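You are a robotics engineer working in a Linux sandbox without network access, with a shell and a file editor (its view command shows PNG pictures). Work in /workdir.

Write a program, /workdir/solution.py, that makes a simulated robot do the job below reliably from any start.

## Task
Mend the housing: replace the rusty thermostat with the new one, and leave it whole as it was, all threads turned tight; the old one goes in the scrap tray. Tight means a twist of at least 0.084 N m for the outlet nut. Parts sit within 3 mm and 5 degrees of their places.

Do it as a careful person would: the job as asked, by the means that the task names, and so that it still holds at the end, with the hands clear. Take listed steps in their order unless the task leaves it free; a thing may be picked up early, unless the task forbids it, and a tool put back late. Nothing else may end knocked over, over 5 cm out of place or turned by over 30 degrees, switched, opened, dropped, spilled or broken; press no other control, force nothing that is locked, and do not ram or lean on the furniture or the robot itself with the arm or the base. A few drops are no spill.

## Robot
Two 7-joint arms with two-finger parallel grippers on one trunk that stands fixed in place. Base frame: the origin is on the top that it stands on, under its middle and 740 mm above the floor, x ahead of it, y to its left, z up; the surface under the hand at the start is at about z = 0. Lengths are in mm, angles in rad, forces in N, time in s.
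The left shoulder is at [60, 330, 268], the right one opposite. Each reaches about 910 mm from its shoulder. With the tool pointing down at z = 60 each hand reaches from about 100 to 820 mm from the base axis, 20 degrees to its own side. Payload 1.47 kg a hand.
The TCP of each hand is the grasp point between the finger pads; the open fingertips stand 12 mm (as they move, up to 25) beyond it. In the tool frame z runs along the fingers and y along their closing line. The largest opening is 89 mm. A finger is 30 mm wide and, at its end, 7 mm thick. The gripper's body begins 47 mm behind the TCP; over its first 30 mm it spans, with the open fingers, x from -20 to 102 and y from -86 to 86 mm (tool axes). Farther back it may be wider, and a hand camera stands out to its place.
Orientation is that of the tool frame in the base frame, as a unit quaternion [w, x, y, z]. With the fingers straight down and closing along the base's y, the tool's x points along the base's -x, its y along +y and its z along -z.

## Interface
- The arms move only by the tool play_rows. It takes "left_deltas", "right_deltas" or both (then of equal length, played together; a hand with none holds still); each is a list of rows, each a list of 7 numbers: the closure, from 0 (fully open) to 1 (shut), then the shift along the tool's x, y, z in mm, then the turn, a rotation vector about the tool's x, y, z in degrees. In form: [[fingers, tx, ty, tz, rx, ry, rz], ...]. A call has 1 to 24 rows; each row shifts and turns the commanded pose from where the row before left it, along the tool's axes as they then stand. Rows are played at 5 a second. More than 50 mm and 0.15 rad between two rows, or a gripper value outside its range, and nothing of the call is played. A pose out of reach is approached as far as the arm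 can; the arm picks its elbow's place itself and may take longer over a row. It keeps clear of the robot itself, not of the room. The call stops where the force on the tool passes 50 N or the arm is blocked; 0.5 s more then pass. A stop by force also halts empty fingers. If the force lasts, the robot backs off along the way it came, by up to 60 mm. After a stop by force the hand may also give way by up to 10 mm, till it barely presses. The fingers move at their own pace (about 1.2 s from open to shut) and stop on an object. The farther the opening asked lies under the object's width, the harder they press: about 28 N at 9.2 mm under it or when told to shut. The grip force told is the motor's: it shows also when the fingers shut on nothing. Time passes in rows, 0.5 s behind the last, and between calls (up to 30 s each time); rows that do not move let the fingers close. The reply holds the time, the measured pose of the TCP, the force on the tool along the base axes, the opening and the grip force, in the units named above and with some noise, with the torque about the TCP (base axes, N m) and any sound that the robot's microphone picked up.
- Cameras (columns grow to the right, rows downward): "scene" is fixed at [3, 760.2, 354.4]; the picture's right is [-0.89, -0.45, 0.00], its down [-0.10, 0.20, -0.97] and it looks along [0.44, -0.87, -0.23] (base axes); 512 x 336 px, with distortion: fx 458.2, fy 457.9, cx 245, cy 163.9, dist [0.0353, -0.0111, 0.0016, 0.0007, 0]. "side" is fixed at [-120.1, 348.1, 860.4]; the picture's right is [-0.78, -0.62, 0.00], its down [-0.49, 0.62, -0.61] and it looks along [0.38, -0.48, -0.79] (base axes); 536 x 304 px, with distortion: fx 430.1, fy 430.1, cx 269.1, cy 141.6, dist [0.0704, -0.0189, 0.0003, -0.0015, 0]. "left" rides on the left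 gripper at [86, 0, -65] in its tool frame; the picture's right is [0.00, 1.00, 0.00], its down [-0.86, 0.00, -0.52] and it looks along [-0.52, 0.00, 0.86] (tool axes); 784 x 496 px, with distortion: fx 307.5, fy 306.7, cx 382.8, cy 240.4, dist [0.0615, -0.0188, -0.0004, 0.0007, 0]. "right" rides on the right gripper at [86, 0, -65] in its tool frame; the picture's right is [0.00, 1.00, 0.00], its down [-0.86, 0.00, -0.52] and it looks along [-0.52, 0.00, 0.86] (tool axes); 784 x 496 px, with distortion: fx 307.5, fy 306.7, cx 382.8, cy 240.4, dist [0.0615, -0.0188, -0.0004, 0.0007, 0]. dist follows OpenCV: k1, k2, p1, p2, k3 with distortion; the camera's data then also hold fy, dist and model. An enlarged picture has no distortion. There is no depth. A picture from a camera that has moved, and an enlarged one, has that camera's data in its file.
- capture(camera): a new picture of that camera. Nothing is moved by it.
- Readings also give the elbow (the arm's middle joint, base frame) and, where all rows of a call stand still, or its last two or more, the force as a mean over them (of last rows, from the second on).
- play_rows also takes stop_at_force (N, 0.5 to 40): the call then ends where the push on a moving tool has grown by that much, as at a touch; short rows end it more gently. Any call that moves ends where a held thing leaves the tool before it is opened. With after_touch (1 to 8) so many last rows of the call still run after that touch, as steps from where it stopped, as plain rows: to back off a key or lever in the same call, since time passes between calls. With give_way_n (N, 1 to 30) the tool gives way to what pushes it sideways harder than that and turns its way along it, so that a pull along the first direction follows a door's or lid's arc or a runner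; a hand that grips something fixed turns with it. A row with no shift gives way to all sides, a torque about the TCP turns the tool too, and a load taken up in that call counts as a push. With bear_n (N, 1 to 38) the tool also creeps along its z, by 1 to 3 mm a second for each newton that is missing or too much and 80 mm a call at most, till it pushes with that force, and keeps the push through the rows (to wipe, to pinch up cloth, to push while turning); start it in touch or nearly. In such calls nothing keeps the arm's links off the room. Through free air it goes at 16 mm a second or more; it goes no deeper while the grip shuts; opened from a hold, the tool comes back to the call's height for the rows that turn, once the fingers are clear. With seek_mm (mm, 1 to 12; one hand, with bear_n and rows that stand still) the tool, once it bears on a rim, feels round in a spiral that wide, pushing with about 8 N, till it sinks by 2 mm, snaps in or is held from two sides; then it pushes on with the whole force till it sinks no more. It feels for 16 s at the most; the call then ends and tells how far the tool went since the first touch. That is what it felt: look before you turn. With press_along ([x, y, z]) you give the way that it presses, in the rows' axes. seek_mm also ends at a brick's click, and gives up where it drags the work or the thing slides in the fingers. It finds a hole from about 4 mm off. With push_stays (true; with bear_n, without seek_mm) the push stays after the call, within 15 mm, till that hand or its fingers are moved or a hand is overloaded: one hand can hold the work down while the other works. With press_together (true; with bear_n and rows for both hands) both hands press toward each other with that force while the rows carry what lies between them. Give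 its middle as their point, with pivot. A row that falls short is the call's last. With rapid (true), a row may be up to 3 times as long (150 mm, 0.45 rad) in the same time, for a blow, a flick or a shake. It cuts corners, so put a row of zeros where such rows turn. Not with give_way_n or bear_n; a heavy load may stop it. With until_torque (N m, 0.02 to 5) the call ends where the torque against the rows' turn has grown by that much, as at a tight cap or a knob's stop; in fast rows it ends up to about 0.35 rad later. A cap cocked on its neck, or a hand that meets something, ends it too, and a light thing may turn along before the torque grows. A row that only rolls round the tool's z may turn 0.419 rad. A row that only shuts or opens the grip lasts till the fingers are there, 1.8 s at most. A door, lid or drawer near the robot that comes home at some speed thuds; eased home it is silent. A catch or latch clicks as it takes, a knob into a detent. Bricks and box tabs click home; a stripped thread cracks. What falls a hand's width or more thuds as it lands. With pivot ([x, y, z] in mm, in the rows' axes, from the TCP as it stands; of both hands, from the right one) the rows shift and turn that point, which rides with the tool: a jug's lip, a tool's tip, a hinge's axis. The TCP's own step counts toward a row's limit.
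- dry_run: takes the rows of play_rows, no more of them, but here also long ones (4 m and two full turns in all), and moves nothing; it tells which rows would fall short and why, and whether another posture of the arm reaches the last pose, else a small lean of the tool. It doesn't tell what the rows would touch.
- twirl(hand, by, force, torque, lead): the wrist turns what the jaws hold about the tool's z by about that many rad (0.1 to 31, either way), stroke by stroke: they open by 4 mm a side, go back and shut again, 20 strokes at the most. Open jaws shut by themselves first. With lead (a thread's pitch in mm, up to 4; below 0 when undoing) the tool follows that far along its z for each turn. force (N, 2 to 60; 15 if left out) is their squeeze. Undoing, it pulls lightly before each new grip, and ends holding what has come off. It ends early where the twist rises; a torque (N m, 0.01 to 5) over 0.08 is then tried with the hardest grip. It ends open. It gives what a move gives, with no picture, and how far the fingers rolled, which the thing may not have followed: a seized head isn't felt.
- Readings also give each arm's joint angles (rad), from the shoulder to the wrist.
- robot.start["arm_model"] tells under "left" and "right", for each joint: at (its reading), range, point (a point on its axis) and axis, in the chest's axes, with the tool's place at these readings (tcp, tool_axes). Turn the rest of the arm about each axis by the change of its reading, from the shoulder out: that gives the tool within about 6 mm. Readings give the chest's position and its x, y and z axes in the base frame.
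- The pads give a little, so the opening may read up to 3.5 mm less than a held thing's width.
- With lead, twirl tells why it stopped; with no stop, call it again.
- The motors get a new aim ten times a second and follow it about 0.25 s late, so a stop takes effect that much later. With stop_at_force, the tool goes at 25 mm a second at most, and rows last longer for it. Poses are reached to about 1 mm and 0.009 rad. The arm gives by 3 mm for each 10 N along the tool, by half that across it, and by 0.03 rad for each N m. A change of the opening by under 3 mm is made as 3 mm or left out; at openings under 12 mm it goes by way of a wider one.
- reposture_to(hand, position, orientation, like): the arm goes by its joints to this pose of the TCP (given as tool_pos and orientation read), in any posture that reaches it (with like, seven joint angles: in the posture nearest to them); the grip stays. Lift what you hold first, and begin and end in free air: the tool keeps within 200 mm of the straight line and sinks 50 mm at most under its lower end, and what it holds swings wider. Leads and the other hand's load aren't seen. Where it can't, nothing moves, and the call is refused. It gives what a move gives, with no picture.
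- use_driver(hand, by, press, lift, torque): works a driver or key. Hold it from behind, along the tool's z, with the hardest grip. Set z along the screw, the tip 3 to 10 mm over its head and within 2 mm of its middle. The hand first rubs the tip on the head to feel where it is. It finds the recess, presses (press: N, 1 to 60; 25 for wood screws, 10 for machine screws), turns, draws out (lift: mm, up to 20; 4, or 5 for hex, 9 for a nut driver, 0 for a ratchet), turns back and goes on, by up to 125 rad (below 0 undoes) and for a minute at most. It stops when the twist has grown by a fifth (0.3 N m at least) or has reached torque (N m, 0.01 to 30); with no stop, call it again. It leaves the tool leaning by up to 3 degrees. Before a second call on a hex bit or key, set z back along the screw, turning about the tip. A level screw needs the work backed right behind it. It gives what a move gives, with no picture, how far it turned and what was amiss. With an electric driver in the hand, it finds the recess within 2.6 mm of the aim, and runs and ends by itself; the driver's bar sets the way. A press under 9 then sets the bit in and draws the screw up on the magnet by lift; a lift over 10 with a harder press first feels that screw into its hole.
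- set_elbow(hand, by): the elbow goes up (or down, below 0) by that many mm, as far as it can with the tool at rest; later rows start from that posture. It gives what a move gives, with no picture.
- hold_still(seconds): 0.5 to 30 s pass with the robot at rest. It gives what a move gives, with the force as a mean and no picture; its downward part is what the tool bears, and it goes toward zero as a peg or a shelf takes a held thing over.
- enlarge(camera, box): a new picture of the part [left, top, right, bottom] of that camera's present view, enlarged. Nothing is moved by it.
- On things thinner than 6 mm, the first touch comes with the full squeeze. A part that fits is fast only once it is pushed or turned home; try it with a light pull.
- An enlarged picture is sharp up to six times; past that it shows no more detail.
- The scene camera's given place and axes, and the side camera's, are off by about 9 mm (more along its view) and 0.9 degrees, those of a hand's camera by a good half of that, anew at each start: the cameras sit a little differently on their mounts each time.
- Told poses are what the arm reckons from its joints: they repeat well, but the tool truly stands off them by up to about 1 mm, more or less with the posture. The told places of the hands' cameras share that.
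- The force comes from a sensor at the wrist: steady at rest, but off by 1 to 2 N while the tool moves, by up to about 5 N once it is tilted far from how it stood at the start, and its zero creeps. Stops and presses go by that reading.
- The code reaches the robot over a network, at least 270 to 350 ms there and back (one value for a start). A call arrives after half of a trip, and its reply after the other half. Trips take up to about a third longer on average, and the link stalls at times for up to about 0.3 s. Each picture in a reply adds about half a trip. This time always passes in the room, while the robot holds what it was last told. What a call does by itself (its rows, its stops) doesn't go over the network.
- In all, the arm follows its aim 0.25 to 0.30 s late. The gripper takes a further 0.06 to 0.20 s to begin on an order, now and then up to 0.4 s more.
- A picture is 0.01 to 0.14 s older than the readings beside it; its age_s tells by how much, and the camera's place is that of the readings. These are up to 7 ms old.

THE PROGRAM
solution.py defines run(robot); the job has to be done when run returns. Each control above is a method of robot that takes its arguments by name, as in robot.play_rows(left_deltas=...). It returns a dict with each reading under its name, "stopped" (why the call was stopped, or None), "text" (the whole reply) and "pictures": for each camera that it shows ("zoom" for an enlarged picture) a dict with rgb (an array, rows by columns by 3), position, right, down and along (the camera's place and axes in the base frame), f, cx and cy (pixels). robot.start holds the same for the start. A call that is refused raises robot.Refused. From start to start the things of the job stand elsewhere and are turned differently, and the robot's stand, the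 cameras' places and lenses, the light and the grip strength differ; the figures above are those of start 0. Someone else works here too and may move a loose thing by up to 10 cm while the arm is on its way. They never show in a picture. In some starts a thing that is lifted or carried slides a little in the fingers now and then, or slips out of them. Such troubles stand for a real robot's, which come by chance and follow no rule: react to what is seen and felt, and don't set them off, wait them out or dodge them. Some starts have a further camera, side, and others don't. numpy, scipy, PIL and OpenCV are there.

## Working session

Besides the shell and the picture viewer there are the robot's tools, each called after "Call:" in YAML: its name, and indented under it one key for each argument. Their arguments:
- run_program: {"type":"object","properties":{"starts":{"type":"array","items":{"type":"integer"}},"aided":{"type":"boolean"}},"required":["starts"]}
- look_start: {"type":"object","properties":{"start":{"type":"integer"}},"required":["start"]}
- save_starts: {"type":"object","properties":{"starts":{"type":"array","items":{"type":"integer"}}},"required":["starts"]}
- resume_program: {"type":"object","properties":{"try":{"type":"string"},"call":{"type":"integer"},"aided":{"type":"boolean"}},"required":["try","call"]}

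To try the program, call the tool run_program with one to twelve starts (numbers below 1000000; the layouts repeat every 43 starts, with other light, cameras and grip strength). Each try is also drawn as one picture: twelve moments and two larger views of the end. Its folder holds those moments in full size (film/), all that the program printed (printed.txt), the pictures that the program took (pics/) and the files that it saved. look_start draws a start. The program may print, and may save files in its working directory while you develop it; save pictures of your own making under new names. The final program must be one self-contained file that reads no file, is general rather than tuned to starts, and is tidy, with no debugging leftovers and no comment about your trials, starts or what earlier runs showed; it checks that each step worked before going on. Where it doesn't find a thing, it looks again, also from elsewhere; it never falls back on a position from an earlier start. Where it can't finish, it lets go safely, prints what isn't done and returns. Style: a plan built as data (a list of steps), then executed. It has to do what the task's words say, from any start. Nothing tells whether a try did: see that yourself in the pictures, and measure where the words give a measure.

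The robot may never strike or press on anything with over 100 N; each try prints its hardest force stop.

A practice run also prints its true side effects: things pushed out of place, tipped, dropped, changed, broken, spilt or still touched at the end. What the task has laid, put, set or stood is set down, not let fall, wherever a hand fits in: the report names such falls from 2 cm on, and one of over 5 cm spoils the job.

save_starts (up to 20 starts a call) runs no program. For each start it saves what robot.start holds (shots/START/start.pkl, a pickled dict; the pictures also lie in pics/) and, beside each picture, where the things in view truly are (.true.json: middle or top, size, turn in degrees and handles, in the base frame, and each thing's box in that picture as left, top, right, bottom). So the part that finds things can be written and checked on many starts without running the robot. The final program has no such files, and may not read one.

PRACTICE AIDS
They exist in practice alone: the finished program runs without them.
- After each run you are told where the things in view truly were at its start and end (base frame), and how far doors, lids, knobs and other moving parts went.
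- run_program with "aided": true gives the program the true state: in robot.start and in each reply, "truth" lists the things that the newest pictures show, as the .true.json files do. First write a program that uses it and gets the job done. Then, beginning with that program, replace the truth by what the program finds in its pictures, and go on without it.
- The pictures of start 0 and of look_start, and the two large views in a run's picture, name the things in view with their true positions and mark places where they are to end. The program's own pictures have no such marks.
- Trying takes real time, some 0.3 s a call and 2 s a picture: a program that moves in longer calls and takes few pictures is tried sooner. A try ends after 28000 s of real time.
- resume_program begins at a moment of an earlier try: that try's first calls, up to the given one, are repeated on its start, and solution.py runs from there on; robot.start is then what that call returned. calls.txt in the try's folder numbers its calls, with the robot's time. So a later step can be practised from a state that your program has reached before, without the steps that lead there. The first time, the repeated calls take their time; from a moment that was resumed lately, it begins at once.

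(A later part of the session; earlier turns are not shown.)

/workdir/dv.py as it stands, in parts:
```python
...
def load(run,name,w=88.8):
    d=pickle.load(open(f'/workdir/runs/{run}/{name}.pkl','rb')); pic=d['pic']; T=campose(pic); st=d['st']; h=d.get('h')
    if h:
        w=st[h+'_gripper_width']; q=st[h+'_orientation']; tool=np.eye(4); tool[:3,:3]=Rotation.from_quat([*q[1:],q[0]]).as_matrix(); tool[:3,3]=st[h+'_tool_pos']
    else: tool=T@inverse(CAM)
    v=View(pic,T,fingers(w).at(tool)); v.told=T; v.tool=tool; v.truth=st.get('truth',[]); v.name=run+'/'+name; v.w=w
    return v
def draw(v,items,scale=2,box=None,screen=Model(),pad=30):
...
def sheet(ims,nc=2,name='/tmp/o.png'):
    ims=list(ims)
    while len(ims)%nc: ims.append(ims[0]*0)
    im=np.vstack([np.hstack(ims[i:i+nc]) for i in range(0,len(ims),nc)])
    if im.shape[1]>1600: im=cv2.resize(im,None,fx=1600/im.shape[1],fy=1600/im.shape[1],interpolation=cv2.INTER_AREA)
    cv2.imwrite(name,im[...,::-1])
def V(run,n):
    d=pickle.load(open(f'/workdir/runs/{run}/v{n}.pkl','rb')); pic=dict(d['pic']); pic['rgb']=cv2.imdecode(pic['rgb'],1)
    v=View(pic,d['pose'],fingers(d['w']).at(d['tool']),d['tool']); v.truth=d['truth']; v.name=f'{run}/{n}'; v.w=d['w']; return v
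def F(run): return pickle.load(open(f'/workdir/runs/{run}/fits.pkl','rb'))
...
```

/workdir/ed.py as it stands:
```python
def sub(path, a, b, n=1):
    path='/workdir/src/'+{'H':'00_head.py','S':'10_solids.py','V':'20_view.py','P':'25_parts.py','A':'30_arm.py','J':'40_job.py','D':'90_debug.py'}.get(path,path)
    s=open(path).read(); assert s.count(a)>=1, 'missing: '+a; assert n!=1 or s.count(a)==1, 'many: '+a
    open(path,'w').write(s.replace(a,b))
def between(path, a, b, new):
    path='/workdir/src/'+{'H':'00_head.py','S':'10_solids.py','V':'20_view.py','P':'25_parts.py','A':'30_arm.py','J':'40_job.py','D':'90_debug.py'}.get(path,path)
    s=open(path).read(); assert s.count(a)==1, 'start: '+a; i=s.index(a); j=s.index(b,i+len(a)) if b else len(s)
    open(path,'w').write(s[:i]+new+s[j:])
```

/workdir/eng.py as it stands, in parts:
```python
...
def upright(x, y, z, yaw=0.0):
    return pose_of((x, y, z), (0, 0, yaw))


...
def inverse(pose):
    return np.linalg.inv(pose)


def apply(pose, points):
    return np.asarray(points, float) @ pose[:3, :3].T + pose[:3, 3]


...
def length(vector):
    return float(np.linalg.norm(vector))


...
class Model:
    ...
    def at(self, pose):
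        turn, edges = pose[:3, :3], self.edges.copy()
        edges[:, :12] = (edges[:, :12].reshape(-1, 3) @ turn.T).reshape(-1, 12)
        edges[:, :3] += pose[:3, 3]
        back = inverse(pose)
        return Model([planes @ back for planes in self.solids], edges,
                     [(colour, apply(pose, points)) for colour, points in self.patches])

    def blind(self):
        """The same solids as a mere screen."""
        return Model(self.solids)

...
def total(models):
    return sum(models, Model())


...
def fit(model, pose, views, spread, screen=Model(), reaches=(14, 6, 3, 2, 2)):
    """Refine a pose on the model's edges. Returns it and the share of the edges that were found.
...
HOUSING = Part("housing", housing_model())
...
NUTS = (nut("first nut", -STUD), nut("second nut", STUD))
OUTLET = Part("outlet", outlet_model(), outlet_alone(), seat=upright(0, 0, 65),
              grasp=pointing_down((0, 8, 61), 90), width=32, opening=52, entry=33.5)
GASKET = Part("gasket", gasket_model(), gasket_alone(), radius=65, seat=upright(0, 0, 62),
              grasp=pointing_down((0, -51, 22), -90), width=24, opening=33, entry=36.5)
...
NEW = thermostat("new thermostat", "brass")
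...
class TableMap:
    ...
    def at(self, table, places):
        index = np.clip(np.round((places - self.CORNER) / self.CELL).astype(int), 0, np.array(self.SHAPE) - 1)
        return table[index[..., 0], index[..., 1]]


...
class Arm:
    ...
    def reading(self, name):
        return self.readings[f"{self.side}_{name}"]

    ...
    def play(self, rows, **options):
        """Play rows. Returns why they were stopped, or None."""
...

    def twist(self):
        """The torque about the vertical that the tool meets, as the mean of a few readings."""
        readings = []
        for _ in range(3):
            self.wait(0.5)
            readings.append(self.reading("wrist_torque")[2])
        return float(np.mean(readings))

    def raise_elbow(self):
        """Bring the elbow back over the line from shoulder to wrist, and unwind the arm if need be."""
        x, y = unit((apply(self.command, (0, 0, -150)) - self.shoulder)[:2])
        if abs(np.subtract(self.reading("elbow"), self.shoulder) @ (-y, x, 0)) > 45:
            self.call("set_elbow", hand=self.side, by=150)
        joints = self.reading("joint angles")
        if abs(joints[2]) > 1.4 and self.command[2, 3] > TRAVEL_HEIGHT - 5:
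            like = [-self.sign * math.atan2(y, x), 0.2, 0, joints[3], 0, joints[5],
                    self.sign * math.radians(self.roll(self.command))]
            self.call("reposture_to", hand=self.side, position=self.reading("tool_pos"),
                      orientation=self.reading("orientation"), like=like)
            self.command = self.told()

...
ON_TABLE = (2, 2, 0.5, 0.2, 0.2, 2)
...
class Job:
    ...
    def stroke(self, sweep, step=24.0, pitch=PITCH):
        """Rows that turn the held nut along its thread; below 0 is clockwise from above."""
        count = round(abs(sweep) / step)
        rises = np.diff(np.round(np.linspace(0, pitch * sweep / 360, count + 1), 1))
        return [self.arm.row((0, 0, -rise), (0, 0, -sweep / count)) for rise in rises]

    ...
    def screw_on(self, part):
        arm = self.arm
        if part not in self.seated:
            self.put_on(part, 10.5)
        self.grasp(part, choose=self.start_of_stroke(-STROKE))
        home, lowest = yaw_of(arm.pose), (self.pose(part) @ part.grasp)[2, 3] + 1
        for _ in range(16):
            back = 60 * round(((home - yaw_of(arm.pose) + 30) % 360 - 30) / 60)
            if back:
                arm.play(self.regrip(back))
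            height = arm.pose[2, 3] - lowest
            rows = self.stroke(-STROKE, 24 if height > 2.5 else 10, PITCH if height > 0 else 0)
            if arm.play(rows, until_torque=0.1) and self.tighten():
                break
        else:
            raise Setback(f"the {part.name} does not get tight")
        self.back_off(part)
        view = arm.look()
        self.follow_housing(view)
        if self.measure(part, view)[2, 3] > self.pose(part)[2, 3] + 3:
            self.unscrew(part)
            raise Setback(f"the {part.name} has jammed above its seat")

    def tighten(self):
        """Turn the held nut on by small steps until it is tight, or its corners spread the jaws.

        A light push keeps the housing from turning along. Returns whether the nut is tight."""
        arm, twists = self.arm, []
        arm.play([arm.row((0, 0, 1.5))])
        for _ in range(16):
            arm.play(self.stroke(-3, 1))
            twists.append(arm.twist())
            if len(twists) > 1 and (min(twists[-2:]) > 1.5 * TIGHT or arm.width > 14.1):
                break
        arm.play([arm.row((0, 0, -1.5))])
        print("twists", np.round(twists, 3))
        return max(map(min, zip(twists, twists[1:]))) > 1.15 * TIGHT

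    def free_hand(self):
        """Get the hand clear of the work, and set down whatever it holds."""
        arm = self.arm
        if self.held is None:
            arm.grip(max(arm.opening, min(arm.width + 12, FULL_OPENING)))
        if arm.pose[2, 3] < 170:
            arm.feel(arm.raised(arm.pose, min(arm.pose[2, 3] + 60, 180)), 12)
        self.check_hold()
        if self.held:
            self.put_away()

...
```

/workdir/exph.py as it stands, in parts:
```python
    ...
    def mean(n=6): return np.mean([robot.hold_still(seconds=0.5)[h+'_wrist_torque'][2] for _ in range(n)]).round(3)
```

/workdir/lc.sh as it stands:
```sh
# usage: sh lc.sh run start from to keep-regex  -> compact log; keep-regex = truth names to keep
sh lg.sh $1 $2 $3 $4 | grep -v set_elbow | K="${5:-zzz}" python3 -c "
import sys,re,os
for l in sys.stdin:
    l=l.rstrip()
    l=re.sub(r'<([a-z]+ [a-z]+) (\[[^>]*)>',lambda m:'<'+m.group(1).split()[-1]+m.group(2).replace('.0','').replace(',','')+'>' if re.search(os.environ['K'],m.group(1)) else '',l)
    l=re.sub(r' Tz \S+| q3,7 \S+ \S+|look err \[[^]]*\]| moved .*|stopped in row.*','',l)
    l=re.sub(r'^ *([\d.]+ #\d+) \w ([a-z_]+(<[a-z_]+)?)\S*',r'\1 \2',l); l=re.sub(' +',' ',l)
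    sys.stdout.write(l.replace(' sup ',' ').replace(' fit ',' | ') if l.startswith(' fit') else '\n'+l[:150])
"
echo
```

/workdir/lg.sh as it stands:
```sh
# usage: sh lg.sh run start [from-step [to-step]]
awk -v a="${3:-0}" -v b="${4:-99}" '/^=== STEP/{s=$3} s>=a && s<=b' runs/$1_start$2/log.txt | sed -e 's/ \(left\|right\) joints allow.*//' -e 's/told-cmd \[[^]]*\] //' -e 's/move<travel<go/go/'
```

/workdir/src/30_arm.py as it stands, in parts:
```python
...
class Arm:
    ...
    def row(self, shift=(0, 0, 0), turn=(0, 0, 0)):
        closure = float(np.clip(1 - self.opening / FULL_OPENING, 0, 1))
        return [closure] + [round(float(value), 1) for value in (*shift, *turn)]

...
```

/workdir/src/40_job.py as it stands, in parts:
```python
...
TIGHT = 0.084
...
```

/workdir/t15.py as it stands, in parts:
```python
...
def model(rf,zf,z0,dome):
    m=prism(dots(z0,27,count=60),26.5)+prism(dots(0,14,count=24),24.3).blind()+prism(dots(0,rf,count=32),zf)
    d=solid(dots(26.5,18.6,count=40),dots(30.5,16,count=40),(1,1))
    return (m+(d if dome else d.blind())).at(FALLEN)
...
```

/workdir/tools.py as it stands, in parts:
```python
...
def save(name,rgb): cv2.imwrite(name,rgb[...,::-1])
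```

```bash
cd /workdir && python3 - <<'E'
from ed import *
between('J','    def tighten(self):','    def free_hand(','''    def tighten(self):
        """Turn the held nut on by small steps until it is well tight, or its corners spread the jaws.

        A light push keeps the housing from turning along. Returns the twist that the nut has taken."""
        arm, twists, twist = self.arm, [], 0.0
        arm.play([arm.row((0, 0, 1.5))])
        while len(twists) < 3 or (len(twists) < 16 and twist < 2 * TIGHT and arm.width < 14.1):
            arm.play(self.stroke(-3, 3))
            twists.append(arm.reading("wrist_torque")[2])
            twist = max(twist, sum(twists[-3:]) / 3)
        arm.play([arm.row((0, 0, -1.5))])
        print("twists", np.round(twists, 3))
        return twist

''')
sub('J','and self.tighten():','and self.tighten() > 1.25 * TIGHT:')
between('A','    def twist(self):','    def raise_elbow','')
E
for s in 16 17 32 48; do echo "== $s"; sh lc.sh 021 $s 13 13 'nut' | grep -B3 "setback" | cut -c1-330; done
```

```text
== 16
 #308 <nut[502 29 90] -24 0> <nut[601 30 108] -60 2>  | second nut [600.9 29.6 102.6 y-120.3 t0.9] 0.58 | housing [551.2 29.2 0.5 y0.2 t0.1] 0.64
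726.2 #309 move<line_up [600.8 30.5 130.3 y-30.4 t1.7] F [0.1, 0.5, -0.1] w 12.8
 #310 <nut[502 29 90] -24 0> <nut[600 29 108] -60 2>  | second nut [599.5 29.2 102.7 y-120.4 t1.2] 0.56 | housing [550.6 28.2 0.1 y-0.5 t0.1] 0.49
setback (screw on the second nut): the housing is not where it was
--
 #322 <nut[502 29 90] -24 0> <nut[410 80 5] -60 0>  | model [410.8 79.9 0.2 y-5.2 t0.1] 0.48 | second nut [411.0 80.1 0.0 y-120.2 t0.0] 0.55
753.9 #323 go<grasp [411.0 80.0 51.6 y-150.2 t0.0] F [-0.6, 0.3, 0.4] w 24.4
 #324 <nut[502 29 90] -24 0> <nut[410 80 5] -60 0>  | second nut [410.5 80.2 0.1 y-118.9 t0.0] 0.47 | second nut [410.5 80.0 0.1 y-104.9 t0.0] 0.41 | second nut [410.5 80.1 0.1 y-75.5 t0.1] 0.36
setback (screw on the second nut): the second nut is not where it was
--
 #330 <nut[502 29 90] -24 0> <nut[410 80 5] -60 0>  | model [410.0 79.9 0.4 y-3.9 t0.0] 0.59
767.8 #331 go<grasp [410.1 79.8 51.5 y-153.9 t0.0] F [-0.2, 0.2, 0.1] w 24.4
 #332 <nut[502 29 90] -24 0> <nut[410 80 5] -60 0>  | second nut [410.1 80.1 -0.1 y-2.6 t0.0] 0.44 | second nut [410.6 79.8 -0.2 y8.8 t0.0] 0.39 | second nut [410.3 79.9 -0.1 y42.5 t0.0] 0.41
setback (screw on the second nut): the second nut is not where it was
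--
 #338 <nut[502 29 90] -24 0> <nut[410 80 5] -60 0>  | model [410.1 79.7 0.5 y21.8 t0.0] 0.42 | second nut [410.0 79.6 0.0 y-3.8 t0.0] 0.50
781.7 #339 go<grasp [410.0 79.7 51.5 y-153.8 t0.0] F [-0.1, 0.5, 0.4] w 24.4
 #340 <nut[502 29 90] -24 0> <nut[410 80 5] -60 0>  | second nut [410.5 80.0 -0.1 y-4.2 t0.0] 0.45 | second nut [410.6 79.8 -0.1 y10.0 t0.0] 0.43 | second nut [410.2 79.7 -0.0 y40.1 t0.1] 0.37
setback (screw on the second nut): the second nut is not where it was
== 17
 #295 <nut[399 30 90] -23 0> <nut[498 30 154] -120 0>  | second nut [497.1 29.7 149.1 y-119.4 t0.8] 0.56 | housing [447.9 29.7 0.1 y0.2 t0.1] 0.84
673.1 #296 move<line_up [497.4 29.6 128.8 y-29.6 t0.3] F [-0.3, 0.7, 0.2] w 12.9
 #297 <nut[399 30 90] -23 0> <nut[498 29 107] -120 0>  | second nut [496.9 29.6 101.9 y-119.8 t1.3] 0.64 | housing [451.1 29.8 0.4 y0.2 t0.2] 0.42
setback (screw on the second nut): the housing is not where it was
== 32
 #300 <nut[500 29 90] -145 0> <nut[437 -186 5] 148 0>  | model [436.3 -185.6 0.5 y26.2 t0.0] 0.68 | model [444.5 -324.2 1.3 y-2.3 t0.5] 0.00 | model [541.4 -289.2 -1.4 y-11.9 t0.5] 0.00
693.0 #301 go<grasp [436.3 -185.6 51.5 y176.2 t0.1] F [0.4, 0.3, 0.0] w 24.4
 #302 <nut[500 29 90] -145 0> <nut[437 -186 5] 148 0>  | second nut [436.7 -185.3 0.7 y26.4 t0.0] 0.49 | second nut [436.6 -185.2 0.7 y46.8 t0.0] 0.44 | second nut [436.6 -185.2 0.7 y72.6 t0.0] 0.44
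setback (screw on the second nut): the second nut is not where it was
== 48
 #299 <nut[230 99 90] 121 0> <nut[284 243 5] 163 0>  | model [285.2 243.3 0.5 y39.3 t0.0] 0.60 | model [179.4 152.6 0.6 y-5.2 t0.4] 0.00 | model [139.4 237.9 0.6 y-7.4 t0.3] 0.00
726.3 #300 go<grasp [285.2 243.3 51.5 y-110.7 t0.0] F [0.1, -0.3, -0.1] w 23.7
 #301 <nut[230 99 90] 121 0> <nut[324 190 5] 167 1>  | second nut [288.9 242.7 0.4 y38.4 t0.0] 0.03 | second nut [285.7 242.1 0.4 y59.1 t0.0] 0.03 | second nut [285.8 242.8 0.4 y79.1 t0.0] 0.04
setback (screw on the second nut): the second nut is not where it was
```

```bash
cd /workdir && cat > t2.py <<'E'
from dv import *
ims=[]
full=HOUSING.model+total(p.model.at(p.seat) for p in (GASKET,OUTLET,NUTS[0],NEW))
for s,n,name in ((16,310,'housing'),(17,297,'housing'),(16,324,'second nut'),(32,302,'second nut')):
    run=f'021_start{s}'; v=V(run,n); x=[x for x in F(run) if x[0]==n and x[1]==name][0]
    if name=='housing':
        scr=total(p.model.blind().at(x[2]@p.seat) for p in (GASKET,OUTLET,NUTS[0]))
        ims.append(draw(v,[(HOUSING.model,x[2])],box=[100,20,700,480],screen=scr))
    else: ims.append(draw(v,[(NUTS[0].model,x[2])]))
sheet(ims)
E
python3 t2.py
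```

```text
(no output)
```

View /tmp/o.png

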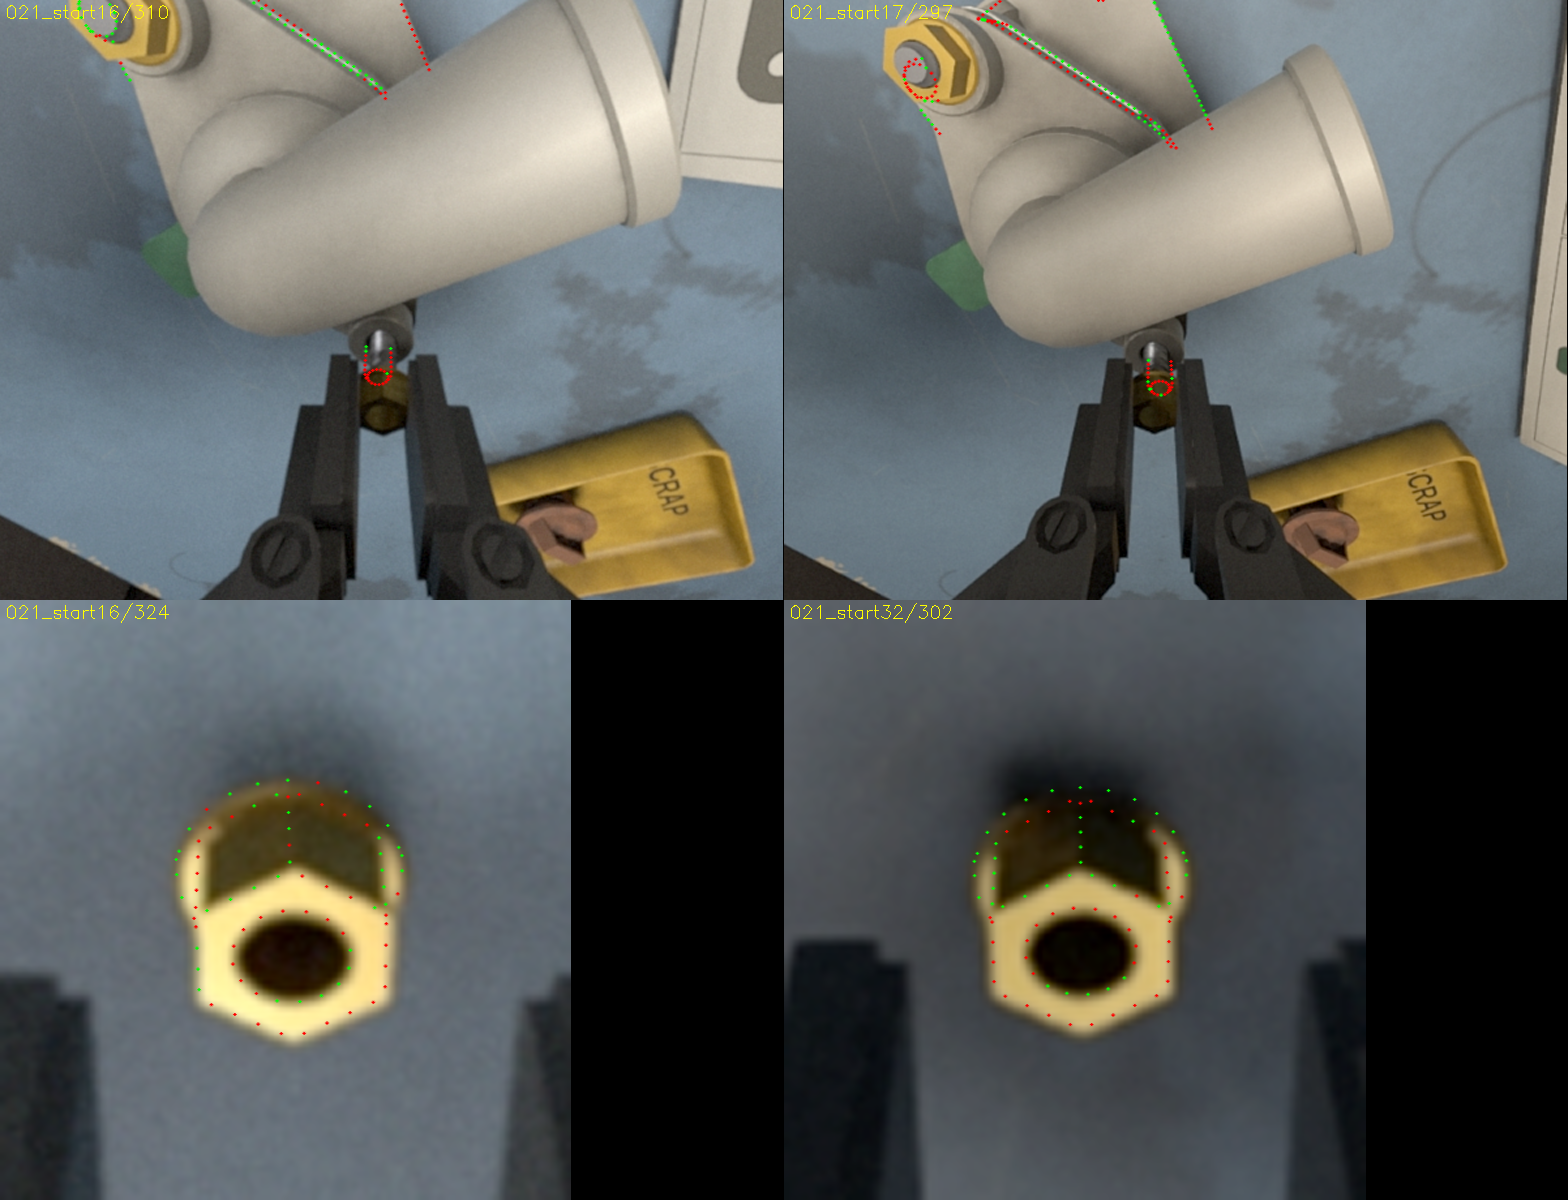

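```bash
cd /workdir && echo 28; sh lc.sh 021 28 12 12 'nut' | grep -B9 -A9 "setback" | cut -c1-250; echo; echo 29;  sh lc.sh 021 29 11 11 'outlet' | sed 's/<nut[^>]*>//g' | cut -c1-250
```

```text
28

=== STEP 12 screw on the first nut after call 213 t 511.5 cpu 28
514.4 #214 go<locate [187.9 -94.7 205.0 y0.1 t0.1] F [-0.1, 0.9, -0.5] w 24.5
 #215 <nut[189 -95 5] 44 0> <nut[145 -155 5] 91 0>  | model [188.4 -94.5 0.2 y-1.0 t0.0] 0.61 | model [190.6 -205.8 -0.1 y-1.1 t0.0] 0.26
519.3 #216 go<grasp [188.3 -94.5 51.5 y89.0 t0.0] F [-0.2, 0.8, -0.8] w 24.5
 #217 <nut[189 -95 5] 44 0> <nut[145 -155 5] 91 0>  | first nut [188.8 -95.7 -0.1 y-10.4 t0.0] 0.60 | first nut [188.5 -95.7 -0.2 y16.4 t0.1] 0.47 | first nut [188.9 -95.7 -0.2 y43.6 t0.0] 0.56
521.2 #218 move<grasp [188.8 -95.6 43.4 y79.6 t0.0] F [-0.1, 0.8, -0.5] w 24.5
523.1 #219 feel<grasp [188.8 -95.7 26.4 y79.6 t0.0] F [-0.4, 0.7, -0.7] w 24.5
524.6 #220 grip<grasp [188.8 -95.7 26.4 y79.6 t0.0] F [-0.5, 0.7, -0.5] w 0.0
setback (screw on the first nut): the fingers have not got the first nut
526.1 #221 grip<free_hand [188.8 -95.7 26.4 y79.6 t0.0] F [-0.2, 0.7, -0.5] w 12.1
530.2 #222 feel<free_hand [188.8 -95.7 86.4 y79.6 t0.0] F [-0.4, 0.7, -0.7] w 12.1
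532.7 #223 go<locate [229.3 49.5 205.0 y79.6 t0.0] F [-0.2, 0.8, -0.7] w 12.1
 #225 <nut[176 -166 5] 50 0> <nut[145 -155 5] 91 0>  | housing [229.5 49.8 0.3 y-90.2 t0.2] 0.89
537.3 #226 go<locate [188.4 -94.6 205.0 y79.8 t0.1] F [-0.3, 0.7, -0.6] w 23.9
 #227 <nut[176 -166 5] 50 0> <nut[145 -155 5] 91 0>  | model [174.8 -166.2 0.7 y1.2 t0.0] 0.56 | model [193.2 -203.2 -0.3 y40.0 t0.0] 0.24
541.8 #228 go<grasp [174.9 -166.2 51.5 y151.3 t0.0] F [0.0, 0.4, -0.7] w 23.9
 #229 <nut[176 -166 5] 50 0> <nut[145 -155 5] 91 0>  | first nut [176.4 -167.1 0.2 y-10.0 t0.0] 0.85 | first nut [176.4 -167.1 0.2 y20.1 t0.0] 0.54 | first nut [176.3 -167.0 0.2 y47.0 t0.0] 0.84
543.8 #230 move<grasp [176.3 -167.2 43.8 y140.0 t0.0] F [-0.2, 0.8, -0.6] w 23.9

29

=== STEP 11 put the outlet back after call 179 t 442.9 cpu 23
446.1 #180 go<locate [335.2 -99.5 205.0 y-179.1 t0.0] F [0.1, -0.7, 0.1] w 52.0
 #181 <gasket[218 50 64] -89 0> <outlet[326 -87 37] 30 0>    | model [335.1 -100.1 -0.2 y30.4 t0.1] 0.81 | model [296.7 -80.5 1.1 y-70.2 t0.0] 0.08 | model [246.8 -5.0 -0.3 y-35.9 t0.1] 0.17
450.3 #182 go<grasp [331.0 -93.2 106.0 y120.4 t0.0] F [0.3, -0.5, 0.1] w 52.0
 #183 <gasket[218 50 64] -89 0> <outlet[326 -87 37] 30 0>    | outlet [335.0 -100.0 -0.0 y30.4 t0.1] 0.81
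452.1 #184 move<grasp [331.0 -93.1 97.9 y120.4 t0.0] F [0.2, -0.1, 0.1] w 52.0
454.9 #185 feel<grasp [330.9 -93.1 60.9 y120.4 t0.0] F [0.8, -0.4, 0.6] w 52.0
456.6 #186 grip<grasp [330.9 -93.1 60.9 y120.4 t0.0] F [0.8, -0.3, 0.7] w 32.0
 #187 <gasket[218 50 64] -89 0> <outlet[325 -87 37] 30 0>    | outlet [334.9 -100.3 0.1 y30.4 t0.1] 0.84
459.0 #188 feel<lift [330.9 -93.0 75.9 y120.4 t0.0] F [-0.3, 0.1, 0.4] w 31.2
463.7 #189 go<insert [238.9 51.6 177.3 y1.0 t0.1] F [0.2, -0.3, -1.2] w 31.2
 #190 <gasket[218 50 64] -89 0> <outlet[245 52 139] -89 0>    | outlet [231.0 52.2 101.2 y-88.0 t1.3] 0.48 | outlet [229.9 51.8 102.2 y-88.8 t0.3] 0.85
SLIDE outlet [ -0.03 -2.92 -15.19] [ 0.16 -0.15 0.12] | housing [231.4 51.3 0.1 y-89.0 t0.1] 0.88
465.6 #191 move<line_up [242.1 51.3 179.2 y1.0 t0.3] F [0.0, -0.5, -1.5] w 31.2
 #192 <gasket[218 50 64] -89 0> <outlet[247 50 139] -89 0>    | outlet [232.4 50.5 102.1 y-89.3 t0.4] 0.85 | housing [231.6 51.3 0.1 y-89.0 t0.0] 0.90
467.4 #193 move<line_up [242.2 51.3 179.2 y1.1 t0.4] F [0.5, -0.6, -1.7] w 31.2
 #194 <gasket[218 50 64] -89 0> <outlet[246 51 139] -89 0>    | outlet [231.2 51.7 103.0 y-89.3 t0.4] 0.86 | housing [231.5 51.4 0.1 y-89.1 t0.2] 0.85
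469.1 #195 move<line_up [242.1 51.4 179.3 y1.0 t0.4] F [0.2, -0.3, -1.4] w 31.2
 #196 <gasket[218 50 64] -89 0> <outlet[246 52 139] -89 0>    | outlet [231.5 51.8 102.2 y-88.8 t0.2] 0.86 | housing [231.7 51.1 0.1 y-89.1 t0.0] 0.88
475.0 #197 feel<insert [242.3 51.1 141.5 y1.2 t0.6] F [0.5, 0.0, -1.3] w 31.2 
476.5 #198 grip<back_off [242.3 51.1 141.5 y1.2 t0.6] F [0.3, -0.2, 0.6] w 52.4
478.0 #199 move<back_off [242.4 51.1 186.5 y1.2 t0.6] F [0.3, -0.3, 0.2] w 52.4
 #200 <gasket[218 51 64] -89 0> <outlet[246 51 102] -89 0>    | housing [231.6 51.1 0.0 y-89.1 t0.1] 0.83 | outlet [231.6 50.9 64.9 y-89.3 t0.1] 0.80
done: put the outlet back
```

```bash
cd /workdir && sh lc.sh 021 7 9 9 'new' | sed 's/ | model [^|]* 0\.[0-3][0-9]//g' | cut -c1-200
```

```text
=== STEP 9 seat the new thermostat after call 142 t 397.4 cpu 23
402.7 #143 go<locate [231.0 226.1 205.0 y-155.6 t0.1] F [-0.8, -0.3, -0.1] w 30.0
 #144 <thermostat[231 227 21] -70 0>  | model [231.1 227.1 2.1 y110.2 t0.1] 0.98 | model [236.0 233.8 0.1 y-11.1 t0.0] 0.41
408.2 #145 go<grasp [231.0 227.1 101.3 y-69.8 t0.0] F [-0.5, -0.5, 0.3] w 30.0
 #147 <thermostat[231 227 21] -70 0>  | new thermostat [230.6 226.9 0.0 y110.4 t0.1] 0.72
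411.2 #148 move<grasp [230.5 226.9 93.7 y-69.6 t0.0] F [-0.9, -0.5, -0.1] w 30.0
414.1 #149 feel<grasp [230.6 227.0 56.7 y-69.6 t0.0] F [-1.0, -0.3, 0.3] w 30.0
415.8 #150 grip<grasp [230.6 227.0 56.7 y-69.6 t0.0] F [-0.8, -0.6, 0.4] w 11.9
 #151 <thermostat[231 227 21] -69 0>  | new thermostat [231.1 226.8 -0.2 y-69.5 t0.0] 0.78
418.0 #152 feel<lift [230.5 227.0 71.7 y-69.6 t0.0] F [-0.7, -0.2, -0.9] w 11.9
419.9 #153 go<insert [242.0 220.0 204.7 y-73.4 t0.2] F [-1.0, 0.1, -0.1] w 0.0 
setback (seat the new thermostat): the new thermostat has slipped out of the fingers
421.4 #154 grip<free_hand [242.0 220.0 204.7 y-73.4 t0.2] F [-1.2, -0.1, 0.3] w 11.9
424.6 #155 go<locate [549.4 30.4 205.0 y-73.4 t0.1] F [-0.8, -0.1, 0.2] w 11.9
 #156 <thermostat[236 261 23] -47 63>  | housing [549.5 30.3 0.3 y-0.6 t0.1] 0.92
428.9 #157 go<locate [241.8 220.1 205.0 y-73.4 t0.0] F [-0.7, -0.3, 0.0] w 30.0
 #158 <thermostat[236 261 23] -47 63>  | model [236.1 264.0 -1.1 y80.8 t0.1] 0.74
setback (seat the new thermostat): the new thermostat lies on its side
432.1 #159 grip<free_hand [241.3 219.9 205.3 y-73.5 t0.4] F [-0.9, -0.5, -0.2] w 41.9
435.4 #160 go<locate [549.5 30.3 205.0 y-73.5 t0.1] F [-0.9, -0.4, 0.4] w 41.9
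 #161 <thermostat[236 261 23] -47 63>  | housing [549.5 30.0 0.3 y-0.7 t0.1] 0.92
439.3 #162 go<locate [236.1 264.0 205.0 y-73.5 t0.1] F [-0.7, -0.4, 0.3] w 41.9
 #163 <thermostat[236 261 23] -47 63>  | model [236.0 263.4 -2.1 y81.0 t0.1] 0.70 | model [235.5 264.5 1.0 y79.9 t0.1] 0.64
443.0 #164 go<locate [236.0 263.5 205.0 y-73.5 t0.0] F [-0.7, -0.7, 0.2] w 71.9
 #165 <thermostat[236 261 23] -47 63>  | model [236.3 263.6 -2.4 y81.0 t0.1] 0.72 | model [220.0 255.2 -0.2 y160.0 t0.1] 0.41
447.7 #166 go<grasp [236.8 267.0 82.4 y-99.0 t15.0] F [-0.8, -0.7, 0.2] w 71.9
 #167 <thermostat[236 261 23] -47 63>  | fallen new thermostat [236.4 264.4 -0.5 y81.9 t0.0] 0.99
450.2 #168 move<grasp [236.9 267.7 74.6 y-98.1 t15.0] F [-1.2, -0.5, -0.2] w 71.9
453.1 #169 feel<grasp [236.9 267.7 37.6 y-98.1 t15.0] F [-0.9, -0.6, 0.4] w 71.9
455.3 #170 grip<grasp [236.9 267.7 37.6 y-98.1 t15.0] F [-1.1, -0.9, 0.8] w 53.1
458.3 #171 feel<lift [236.9 267.8 67.0 y-98.1 t15.0] F [-1.5, -1.1, 0.9] w 5.3 
setback (seat the new thermostat): the fallen new thermostat has slipped out of the fingers
459.6 #172 grip<free_hand [236.9 267.8 67.0 y-98.1 t15.0] F [-1.2, -0.7, 0.3] w 16.8
463.4 #173 feel<free_hand [237.0 267.7 127.0 y-98.1 t15.0] F [-1.0, -0.8, 0.3] w 16.8
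466.9 #174 go<locate [549.5 30.0 205.0 y-98.1 t0.0] F [-1.1, -0.6, 0.2] w 16.8
 #175 <thermostat[235 296 22] -66 64>  | housing [549.5 30.0 0.4 y-0.7 t0.1] 0.88
470.6 #176 go<locate [235.9 263.4 205.0 y-98.1 t0.0] F [-1.0, -0.4, 0.5] w 16.8
 #177 <thermostat[235 296 22] -66 64>  | model [237.5 297.6 -2.3 y29.0 t0.1] 0.71
474.8 #178 go<locate [237.5 297.7 205.0 y-98.1 t0.1] F [-1.2, -0.2, 0.3] w 71.6
 #179 <thermostat[235 296 22] -66 64>  | model [237.3 297.4 -2.1 y28.6 t0.0] 0.73
479.2 #180 go<grasp [240.3 299.1 82.4 y-151.4 t15.0] F [-0.9, -0.9, 0.0] w 71.6
 #181 <thermostat[235 296 22] -66 64>  | fallen new thermostat [237.3 297.6 -0.8 y27.6 t0.0] 0.99
480.9 #182 move<grasp [240.4 299.2 74.8 y-152.4 t15.0] F [-1.1, -0.9, 0.5] w 71.6
483.8 #183 feel<grasp [240.4 299.2 37.7 y-152.4 t15.0] F [-1.3, -0.6, 0.5] w 71.6
486.0 #184 grip<grasp [240.4 299.2 37.7 y-152.4 t15.0] F [-1.2, -0.8, 0.5] w 52.8
488.3 #185 feel<lift [240.4 299.2 62.8 y-152.4 t15.0] F [-1.0, -0.6, -0.8] w 52.8
494.5 #186 go<set_down [391.3 -224.5 79.0 y-152.4 t131.0] F [-0.7, -0.3, 0.6] w 52.8
 #188 <thermostat[399 -220 64] -73 1>  | fallen new thermostat [417.9 -210.3 57.3 y27.8 t63.6] 1.00
498.1 #189 move<set_down [390.5 -224.8 75.2 y-152.5 t130.3] F [-0.4, -0.5, 0.3] w 52.8
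500.4 #190 feel<set_down [390.5 -224.8 47.2 y-152.5 t130.3] F [-0.6, -0.4, 0.6] w 52.8
503.1 #191 feel<set_down [389.0 -223.5 30.7 y-152.2 t130.3] F [-0.7, -0.3, 1.8] w 52.8 
504.6 #192 grip<back_off [389.0 -223.5 30.7 y-152.2 t130.3] F [-0.1, -0.1, 1.1] w 71.6
506.1 #193 move<back_off [389.0 -223.5 75.7 y-152.2 t130.3] F [-0.3, 0.2, 0.9] w 71.6
510.0 #194 go<locate [400.0 -220.0 205.0 y-152.2 t0.0] F [-1.1, -0.4, 0.3] w 71.6
 #196 <thermostat[401 -220 21] -74 0>  | model [401.6 -218.9 2.2 y106.7 t0.0] 0.95 | model [401.6 -219.1 1.8 y113.3 t0.1] 0.87 | model [401.2 -219.2 -1.1 y-14.5 t0.1] 0.40
515.4 #197 go<locate [401.7 -218.9 205.0 y-152.4 t0.0] F [-0.8, -0.4, 0.4] w 30.4
 #198 <thermostat[401 -220 21] -74 0>  | model [401.9 -219.1 2.1 y106.0 t0.0] 0.94 | model [400.5 -219.4 -2.2 y-22.7 t0.1] 0.41
521.1 #199 go<grasp [401.9 -219.1 101.3 y-74.0 t0.1] F [-0.9, -0.6, 0.3] w 30.4
 #200 <thermostat[401 -220 21] -74 0>  | new thermostat [400.9 -219.1 0.2 y106.2 t0.1] 0.77
522.8 #201 move<grasp [400.9 -219.1 93.7 y-73.7 t0.0] F [-0.5, -0.3, 0.3] w 30.4
525.7 #202 feel<grasp [400.9 -219.1 56.7 y-73.7 t0.0] F [-0.5, -0.4, 0.0] w 30.4
527.7 #203 grip<grasp [400.9 -219.1 56.7 y-73.7 t0.0] F [-0.8, -0.4, -0.1] w 11.9
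 #204 <thermostat[401 -220 21] -74 0>  | new thermostat [400.9 -219.5 0.1 y-74.2 t0.0] 0.81
530.1 #205 feel<lift [400.9 -219.1 71.7 y-73.7 t0.0] F [-0.8, -0.6, 0.0] w 11.9
534.7 #206 go<insert [549.7 30.1 172.5 y179.5 t0.0] F [-0.6, 0.0, -0.1] w 11.9
 #208 <thermostat[551 29 137] 179 0>  | new thermostat [550.4 28.0 116.2 y179.4 t0.6] 0.85 | housing [549.4 29.8 0.2 y-0.7 t0.0] 0.92
538.6 #209 move<line_up [549.4 29.7 98.3 y179.5 t0.1] F [-1.0, -0.8, 0.0] w 11.9
 #210 <thermostat[549 30 63] 179 0>  | new thermostat [549.3 30.5 41.6 y179.0 t0.3] 0.85 | housing [549.4 30.2 0.3 y-0.7 t0.0] 0.92
541.2 #211 feel<insert [549.6 30.1 89.4 y179.6 t0.3] F [-1.4, 0.0, 2.9] w 11.9
542.7 #212 grip<back_off [549.6 30.1 89.4 y179.6 t0.3] F [-1.2, 0.4, 2.6] w 30.0
544.1 #213 move<back_off [549.6 30.1 134.4 y179.6 t0.3] F [-0.7, -0.7, 0.0] w 30.0
 #214 <thermostat[550 29 56] 180 0>  | housing [549.6 30.0 0.1 y-0.7 t0.0] 0.94 | new thermostat [550.3 29.3 36.0 y-0.3 t0.1] 0.85
done: seat the new thermostat
```

```bash
cd /workdir && sh lc.sh 021 22 9 9 'new' | sed 's/ | model [^|]* 0\.[0-3][0-9]//g' | cut -c1-200 | head -32; python3 - <<'E'
from dv import *
import glob
last=None
for n in sorted(int(p.split('/v')[-1][:-4]) for p in glob.glob('runs/021_start22/v*.pkl')):
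    t=pickle.load(open(f'runs/021_start22/v{n}.pkl','rb'))['truth']
    x=[(q['centre'],q['yaw']) for q in t if 'leaflet' in q['name'] and 'centre' in q]
    if x and x!=last: print(n,x); last=x
E
```

```text
=== STEP 9 seat the new thermostat after call 152 t 406.7 cpu 27
411.5 #153 go<locate [247.6 256.6 205.0 y-155.3 t0.1] F [-0.2, 0.1, -0.8] w 30.0
 #154 <thermostat[248 257 21] -79 0>  | model [247.8 258.2 3.2 y100.8 t0.1] 0.92
417.2 #155 go<grasp [247.8 258.2 101.3 y-79.2 t0.1] F [-0.2, 0.2, -0.5] w 30.0
 #156 <thermostat[248 257 21] -79 0>  | new thermostat [247.2 258.0 0.0 y100.9 t0.1] 0.67
418.8 #157 move<grasp [247.2 257.9 93.6 y-79.1 t0.0] F [-0.1, 0.3, -0.7] w 30.0
421.1 #158 feel<grasp [247.2 257.9 73.5 y-79.1 t0.0] F [-0.2, 0.1, -0.9] w 30.0 
setback (seat the new thermostat): the fingers met something on the way to the new thermostat
422.5 #159 grip<free_hand [247.2 257.9 73.5 y-79.1 t0.0] F [-0.2, 0.1, -1.0] w 42.0
426.4 #160 feel<free_hand [247.2 257.9 133.5 y-79.1 t0.0] F [0.1, 0.2, -0.8] w 42.0
430.8 #161 go<locate [550.1 30.5 205.0 y-79.1 t0.0] F [0.3, 0.4, -0.1] w 42.0
 #162 <thermostat[248 257 21] -79 0>  | housing [549.8 30.5 0.4 y-0.0 t0.1] 0.86
435.6 #163 go<locate [247.8 258.1 205.0 y-79.1 t0.0] F [-0.2, 0.4, -0.6] w 30.0
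 #164 <thermostat[248 257 21] -79 0>  | model [246.6 258.3 2.1 y101.6 t0.1] 0.90
438.7 #165 go<grasp [246.5 258.3 101.3 y-78.4 t0.0] F [-0.2, 0.6, -0.6] w 30.0
 #166 <thermostat[248 257 21] -79 0>  | new thermostat [246.8 258.0 0.0 y100.9 t0.1] 0.64
440.2 #167 move<grasp [246.8 258.1 93.7 y-79.0 t0.1] F [0.2, 0.2, -0.9] w 30.0
442.6 #168 feel<grasp [246.8 258.1 70.5 y-79.0 t0.1] F [-0.1, 0.4, -0.7] w 30.0 
setback (seat the new thermostat): the fingers met something on the way to the new thermostat
444.1 #169 grip<free_hand [246.8 258.1 70.5 y-79.0 t0.1] F [-0.1, 0.4, -0.7] w 42.0
447.9 #170 feel<free_hand [246.8 258.1 130.5 y-79.0 t0.1] F [0.0, 0.4, -0.8] w 42.0
452.4 #171 go<locate [549.8 30.6 205.0 y-79.0 t0.1] F [0.2, 0.2, -0.6] w 42.0
 #172 <thermostat[248 257 21] -79 0>  | housing [549.7 30.4 0.5 y0.0 t0.1] 0.85
457.2 #173 go<locate [246.6 258.3 205.0 y-79.2 t0.0] F [-0.1, 0.5, -0.6] w 30.0
 #174 <thermostat[248 257 21] -79 0>  | model [246.7 258.3 2.4 y101.2 t0.1] 0.94 | model [246.7 258.1 1.9 y100.5 t0.1] 0.94 | model [246.7 258.3 2.2 y-7.4 t0.1] 0.64 | model [246.5 257.4 -1.4 y51.4 t0
460.2 #175 go<grasp [246.7 258.1 101.3 y-79.4 t0.0] F [0.0, 0.8, -0.7] w 30.0
 #176 <thermostat[248 257 21] -79 0>  | new thermostat [247.0 257.8 0.2 y100.8 t0.1] 0.64
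461.7 #177 move<grasp [247.0 257.8 93.8 y-79.2 t0.0] F [-0.1, 0.3, -0.8] w 30.0
464.6 #178 feel<grasp [247.0 257.8 56.8 y-79.2 t0.0] F [-1.3, 0.4, -0.3] w 30.0
466.4 #179 grip<grasp [247.0 257.8 56.8 y-79.2 t0.0] F [0.2, 0.3, -0.8] w 12.0
 #180 <thermostat[247 257 21] -80 0>  | new thermostat [246.5 257.6 -0.3 y-80.0 t0.0] 0.49
2 [([521.0, 279.0, 133.0], -8.0)]
162 [([522.0, 280.0, 133.0], -8.0)]
180 [([525.0, 281.0, 133.0], -8.0)]
```

```bash
cd /workdir && grep -E "#(158|168|178) " runs/021_start22/log.txt | cut -c1-420; python3 - <<'E'
from dv import *
print([q for q in V('021_start22',162).truth if 'leaflet' in q['name']])
sheet([V('021_start22',n).rgb for n in (154,156,162,180)])
E
ls runs/021_start22/film
```

```text
 421.1 #158 r feel<grasp<put_on            [247.2 257.9 73.5 y-79.1 t0.0] told-cmd [-0.04  0.03 -1.17] F [-0.2, 0.1, -0.9] Tz 0.0 w 30.0 q3,7 21 -19 stopped in row 8 (right hand): the force on the tool changed by as much as was asked; the commanded pose now lies on the row's lin
 442.6 #168 r feel<grasp<put_on            [246.8 258.1 70.5 y-79.0 t0.1] told-cmd [-0.28 -0.3  -0.77] F [-0.1, 0.4, -0.7] Tz 0.0 w 30.0 q3,7 23 -18 stopped in row 8 (right hand): the force on the tool changed by as much as was asked; the commanded pose now lies on the row's lin
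 464.6 #178 r feel<grasp<put_on            [247.0 257.8 56.8 y-79.2 t0.0] told-cmd [-0.38 -0.18 -1.17] F [-1.3, 0.4, -0.3] Tz 0.02 w 30.0 q3,7 23 -17
[{'name': 'thermostat leaflet', 'centre': [522.0, 280.0, 133.0], 'size': [420.0, 193.0, 265.0], 'yaw': -8.0, 'tilt': 0, 'foot_top_z': [0.0, 265.0]}]
00_0s.png
01_57s.png
02_100s.png
03_160s.png
04_270s.png
05_383s.png
06_593s.png
07_776s.png
08_957s.png
09_1181s.png
10_1379s.png
11_1644s.png
```

View /tmp/o.png

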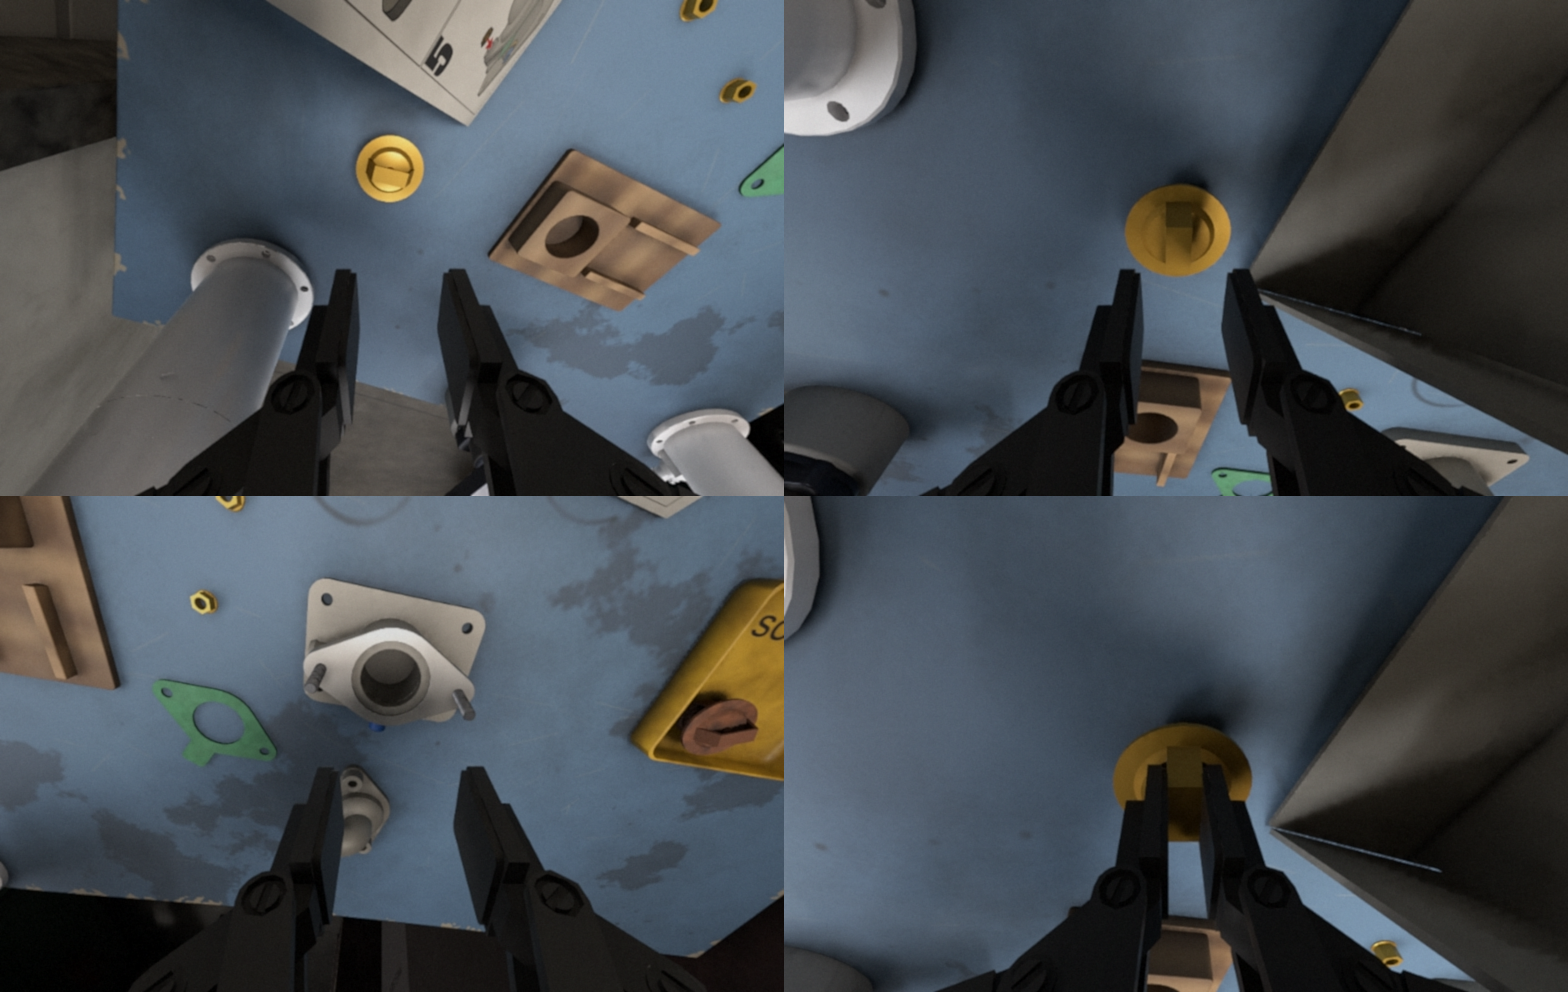

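```bash
cd /workdir && cat > t3.py <<'E'
from dv import *
import re,sys
rows=[]
for s in (7,22,27,29,32,14,16,17,28,20,31,48):
    run=f'021_start{s}'; L=open(f'runs/{run}/log.txt').read()
    calls={int(m[1]):int(m[2]) for m in re.finditer(r'=== STEP (\d+) .* after call (\d+)',L)}
    for n,name,p,sup,p0 in F(run):
        if name!='housing' or not (calls[4]<n<=calls[6] or n>calls[12]): continue
        v=V(run,n); t=[q for q in v.truth if 'housing' in q['name']]
        if not t: continue
        T=upright(*t[0]['centre'][:2],0,t[0]['yaw'])@upright(0,4,0)
        scr=total(q.model.blind().at(p0@q.seat) for q in (GASKET,*NUTS))
        a,sa=fit(HOUSING.model+OUTLET.model.at(OUTLET.seat),p0,[v],ON_TABLE,scr,(10,5,3,2,2))
        b,sb=fit(HOUSING.model,a,[v],(0.5,0.5,0.3,0.1,0.1,0.5),scr+OUTLET.model.blind().at(a@OUTLET.seat),(2,2))
        cam=apply(inverse(T),v.eye); tool=apply(inverse(T),v.tool[:3,3])
        u=np.sign(tool[0])*49 if abs(tool[0])>20 else 0
        e=lambda x: length(apply(x,(u,0,95))[:2]-apply(T,(u,0,95))[:2])
        rows.append((s,n,u,*cam.round(),sup,sa,sb,e(p),e(a),e(b),length(apply(a,(u,0,95))-apply(b,(u,0,95)))))
R=np.array(rows); np.save('/tmp/R.npy',R)
for u in (-49,0,49):
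  for lo,hi in ((0,212),(212,240),(240,400)):
    r=R[(R[:,2]==u)&(R[:,5]>=lo)&(R[:,5]<hi)]
    if len(r): print(u,lo,len(r),'sup min',r[:,6:9].min(0),'mean err',r[:,9:].mean(0),'max',r[:,9:].max(0))
E
python3 t3.py
```

```text
-49 0 86 sup min [0.72 0.6  0.72] mean err [0.82 0.86 0.83 0.16] max [2.33 2.23 2.33 0.38]
-49 212 20 sup min [0.8  0.66 0.8 ] mean err [0.78 0.95 0.88 0.17] max [1.98 2.26 2.15 0.28]
-49 240 5 sup min [0.84 0.68 0.82] mean err [0.9  1.14 1.08 0.21] max [2.21 2.58 2.51 0.26]
0 240 80 sup min [0.7  0.61 0.66] mean err [0.84 0.82 0.79 0.22] max [2.22 2.06 2.15 0.45]
49 0 68 sup min [0.42 0.46 0.4 ] mean err [0.99 0.97 0.97 0.31] max [3.23 2.07 1.85 0.77]
49 212 18 sup min [0.61 0.56 0.6 ] mean err [1.   1.09 1.   0.46] max [2.29 2.18 2.02 0.68]
49 240 7 sup min [0.71 0.62 0.7 ] mean err [1.19 1.27 1.23 0.38] max [1.92 1.62 1.82 0.61]
```

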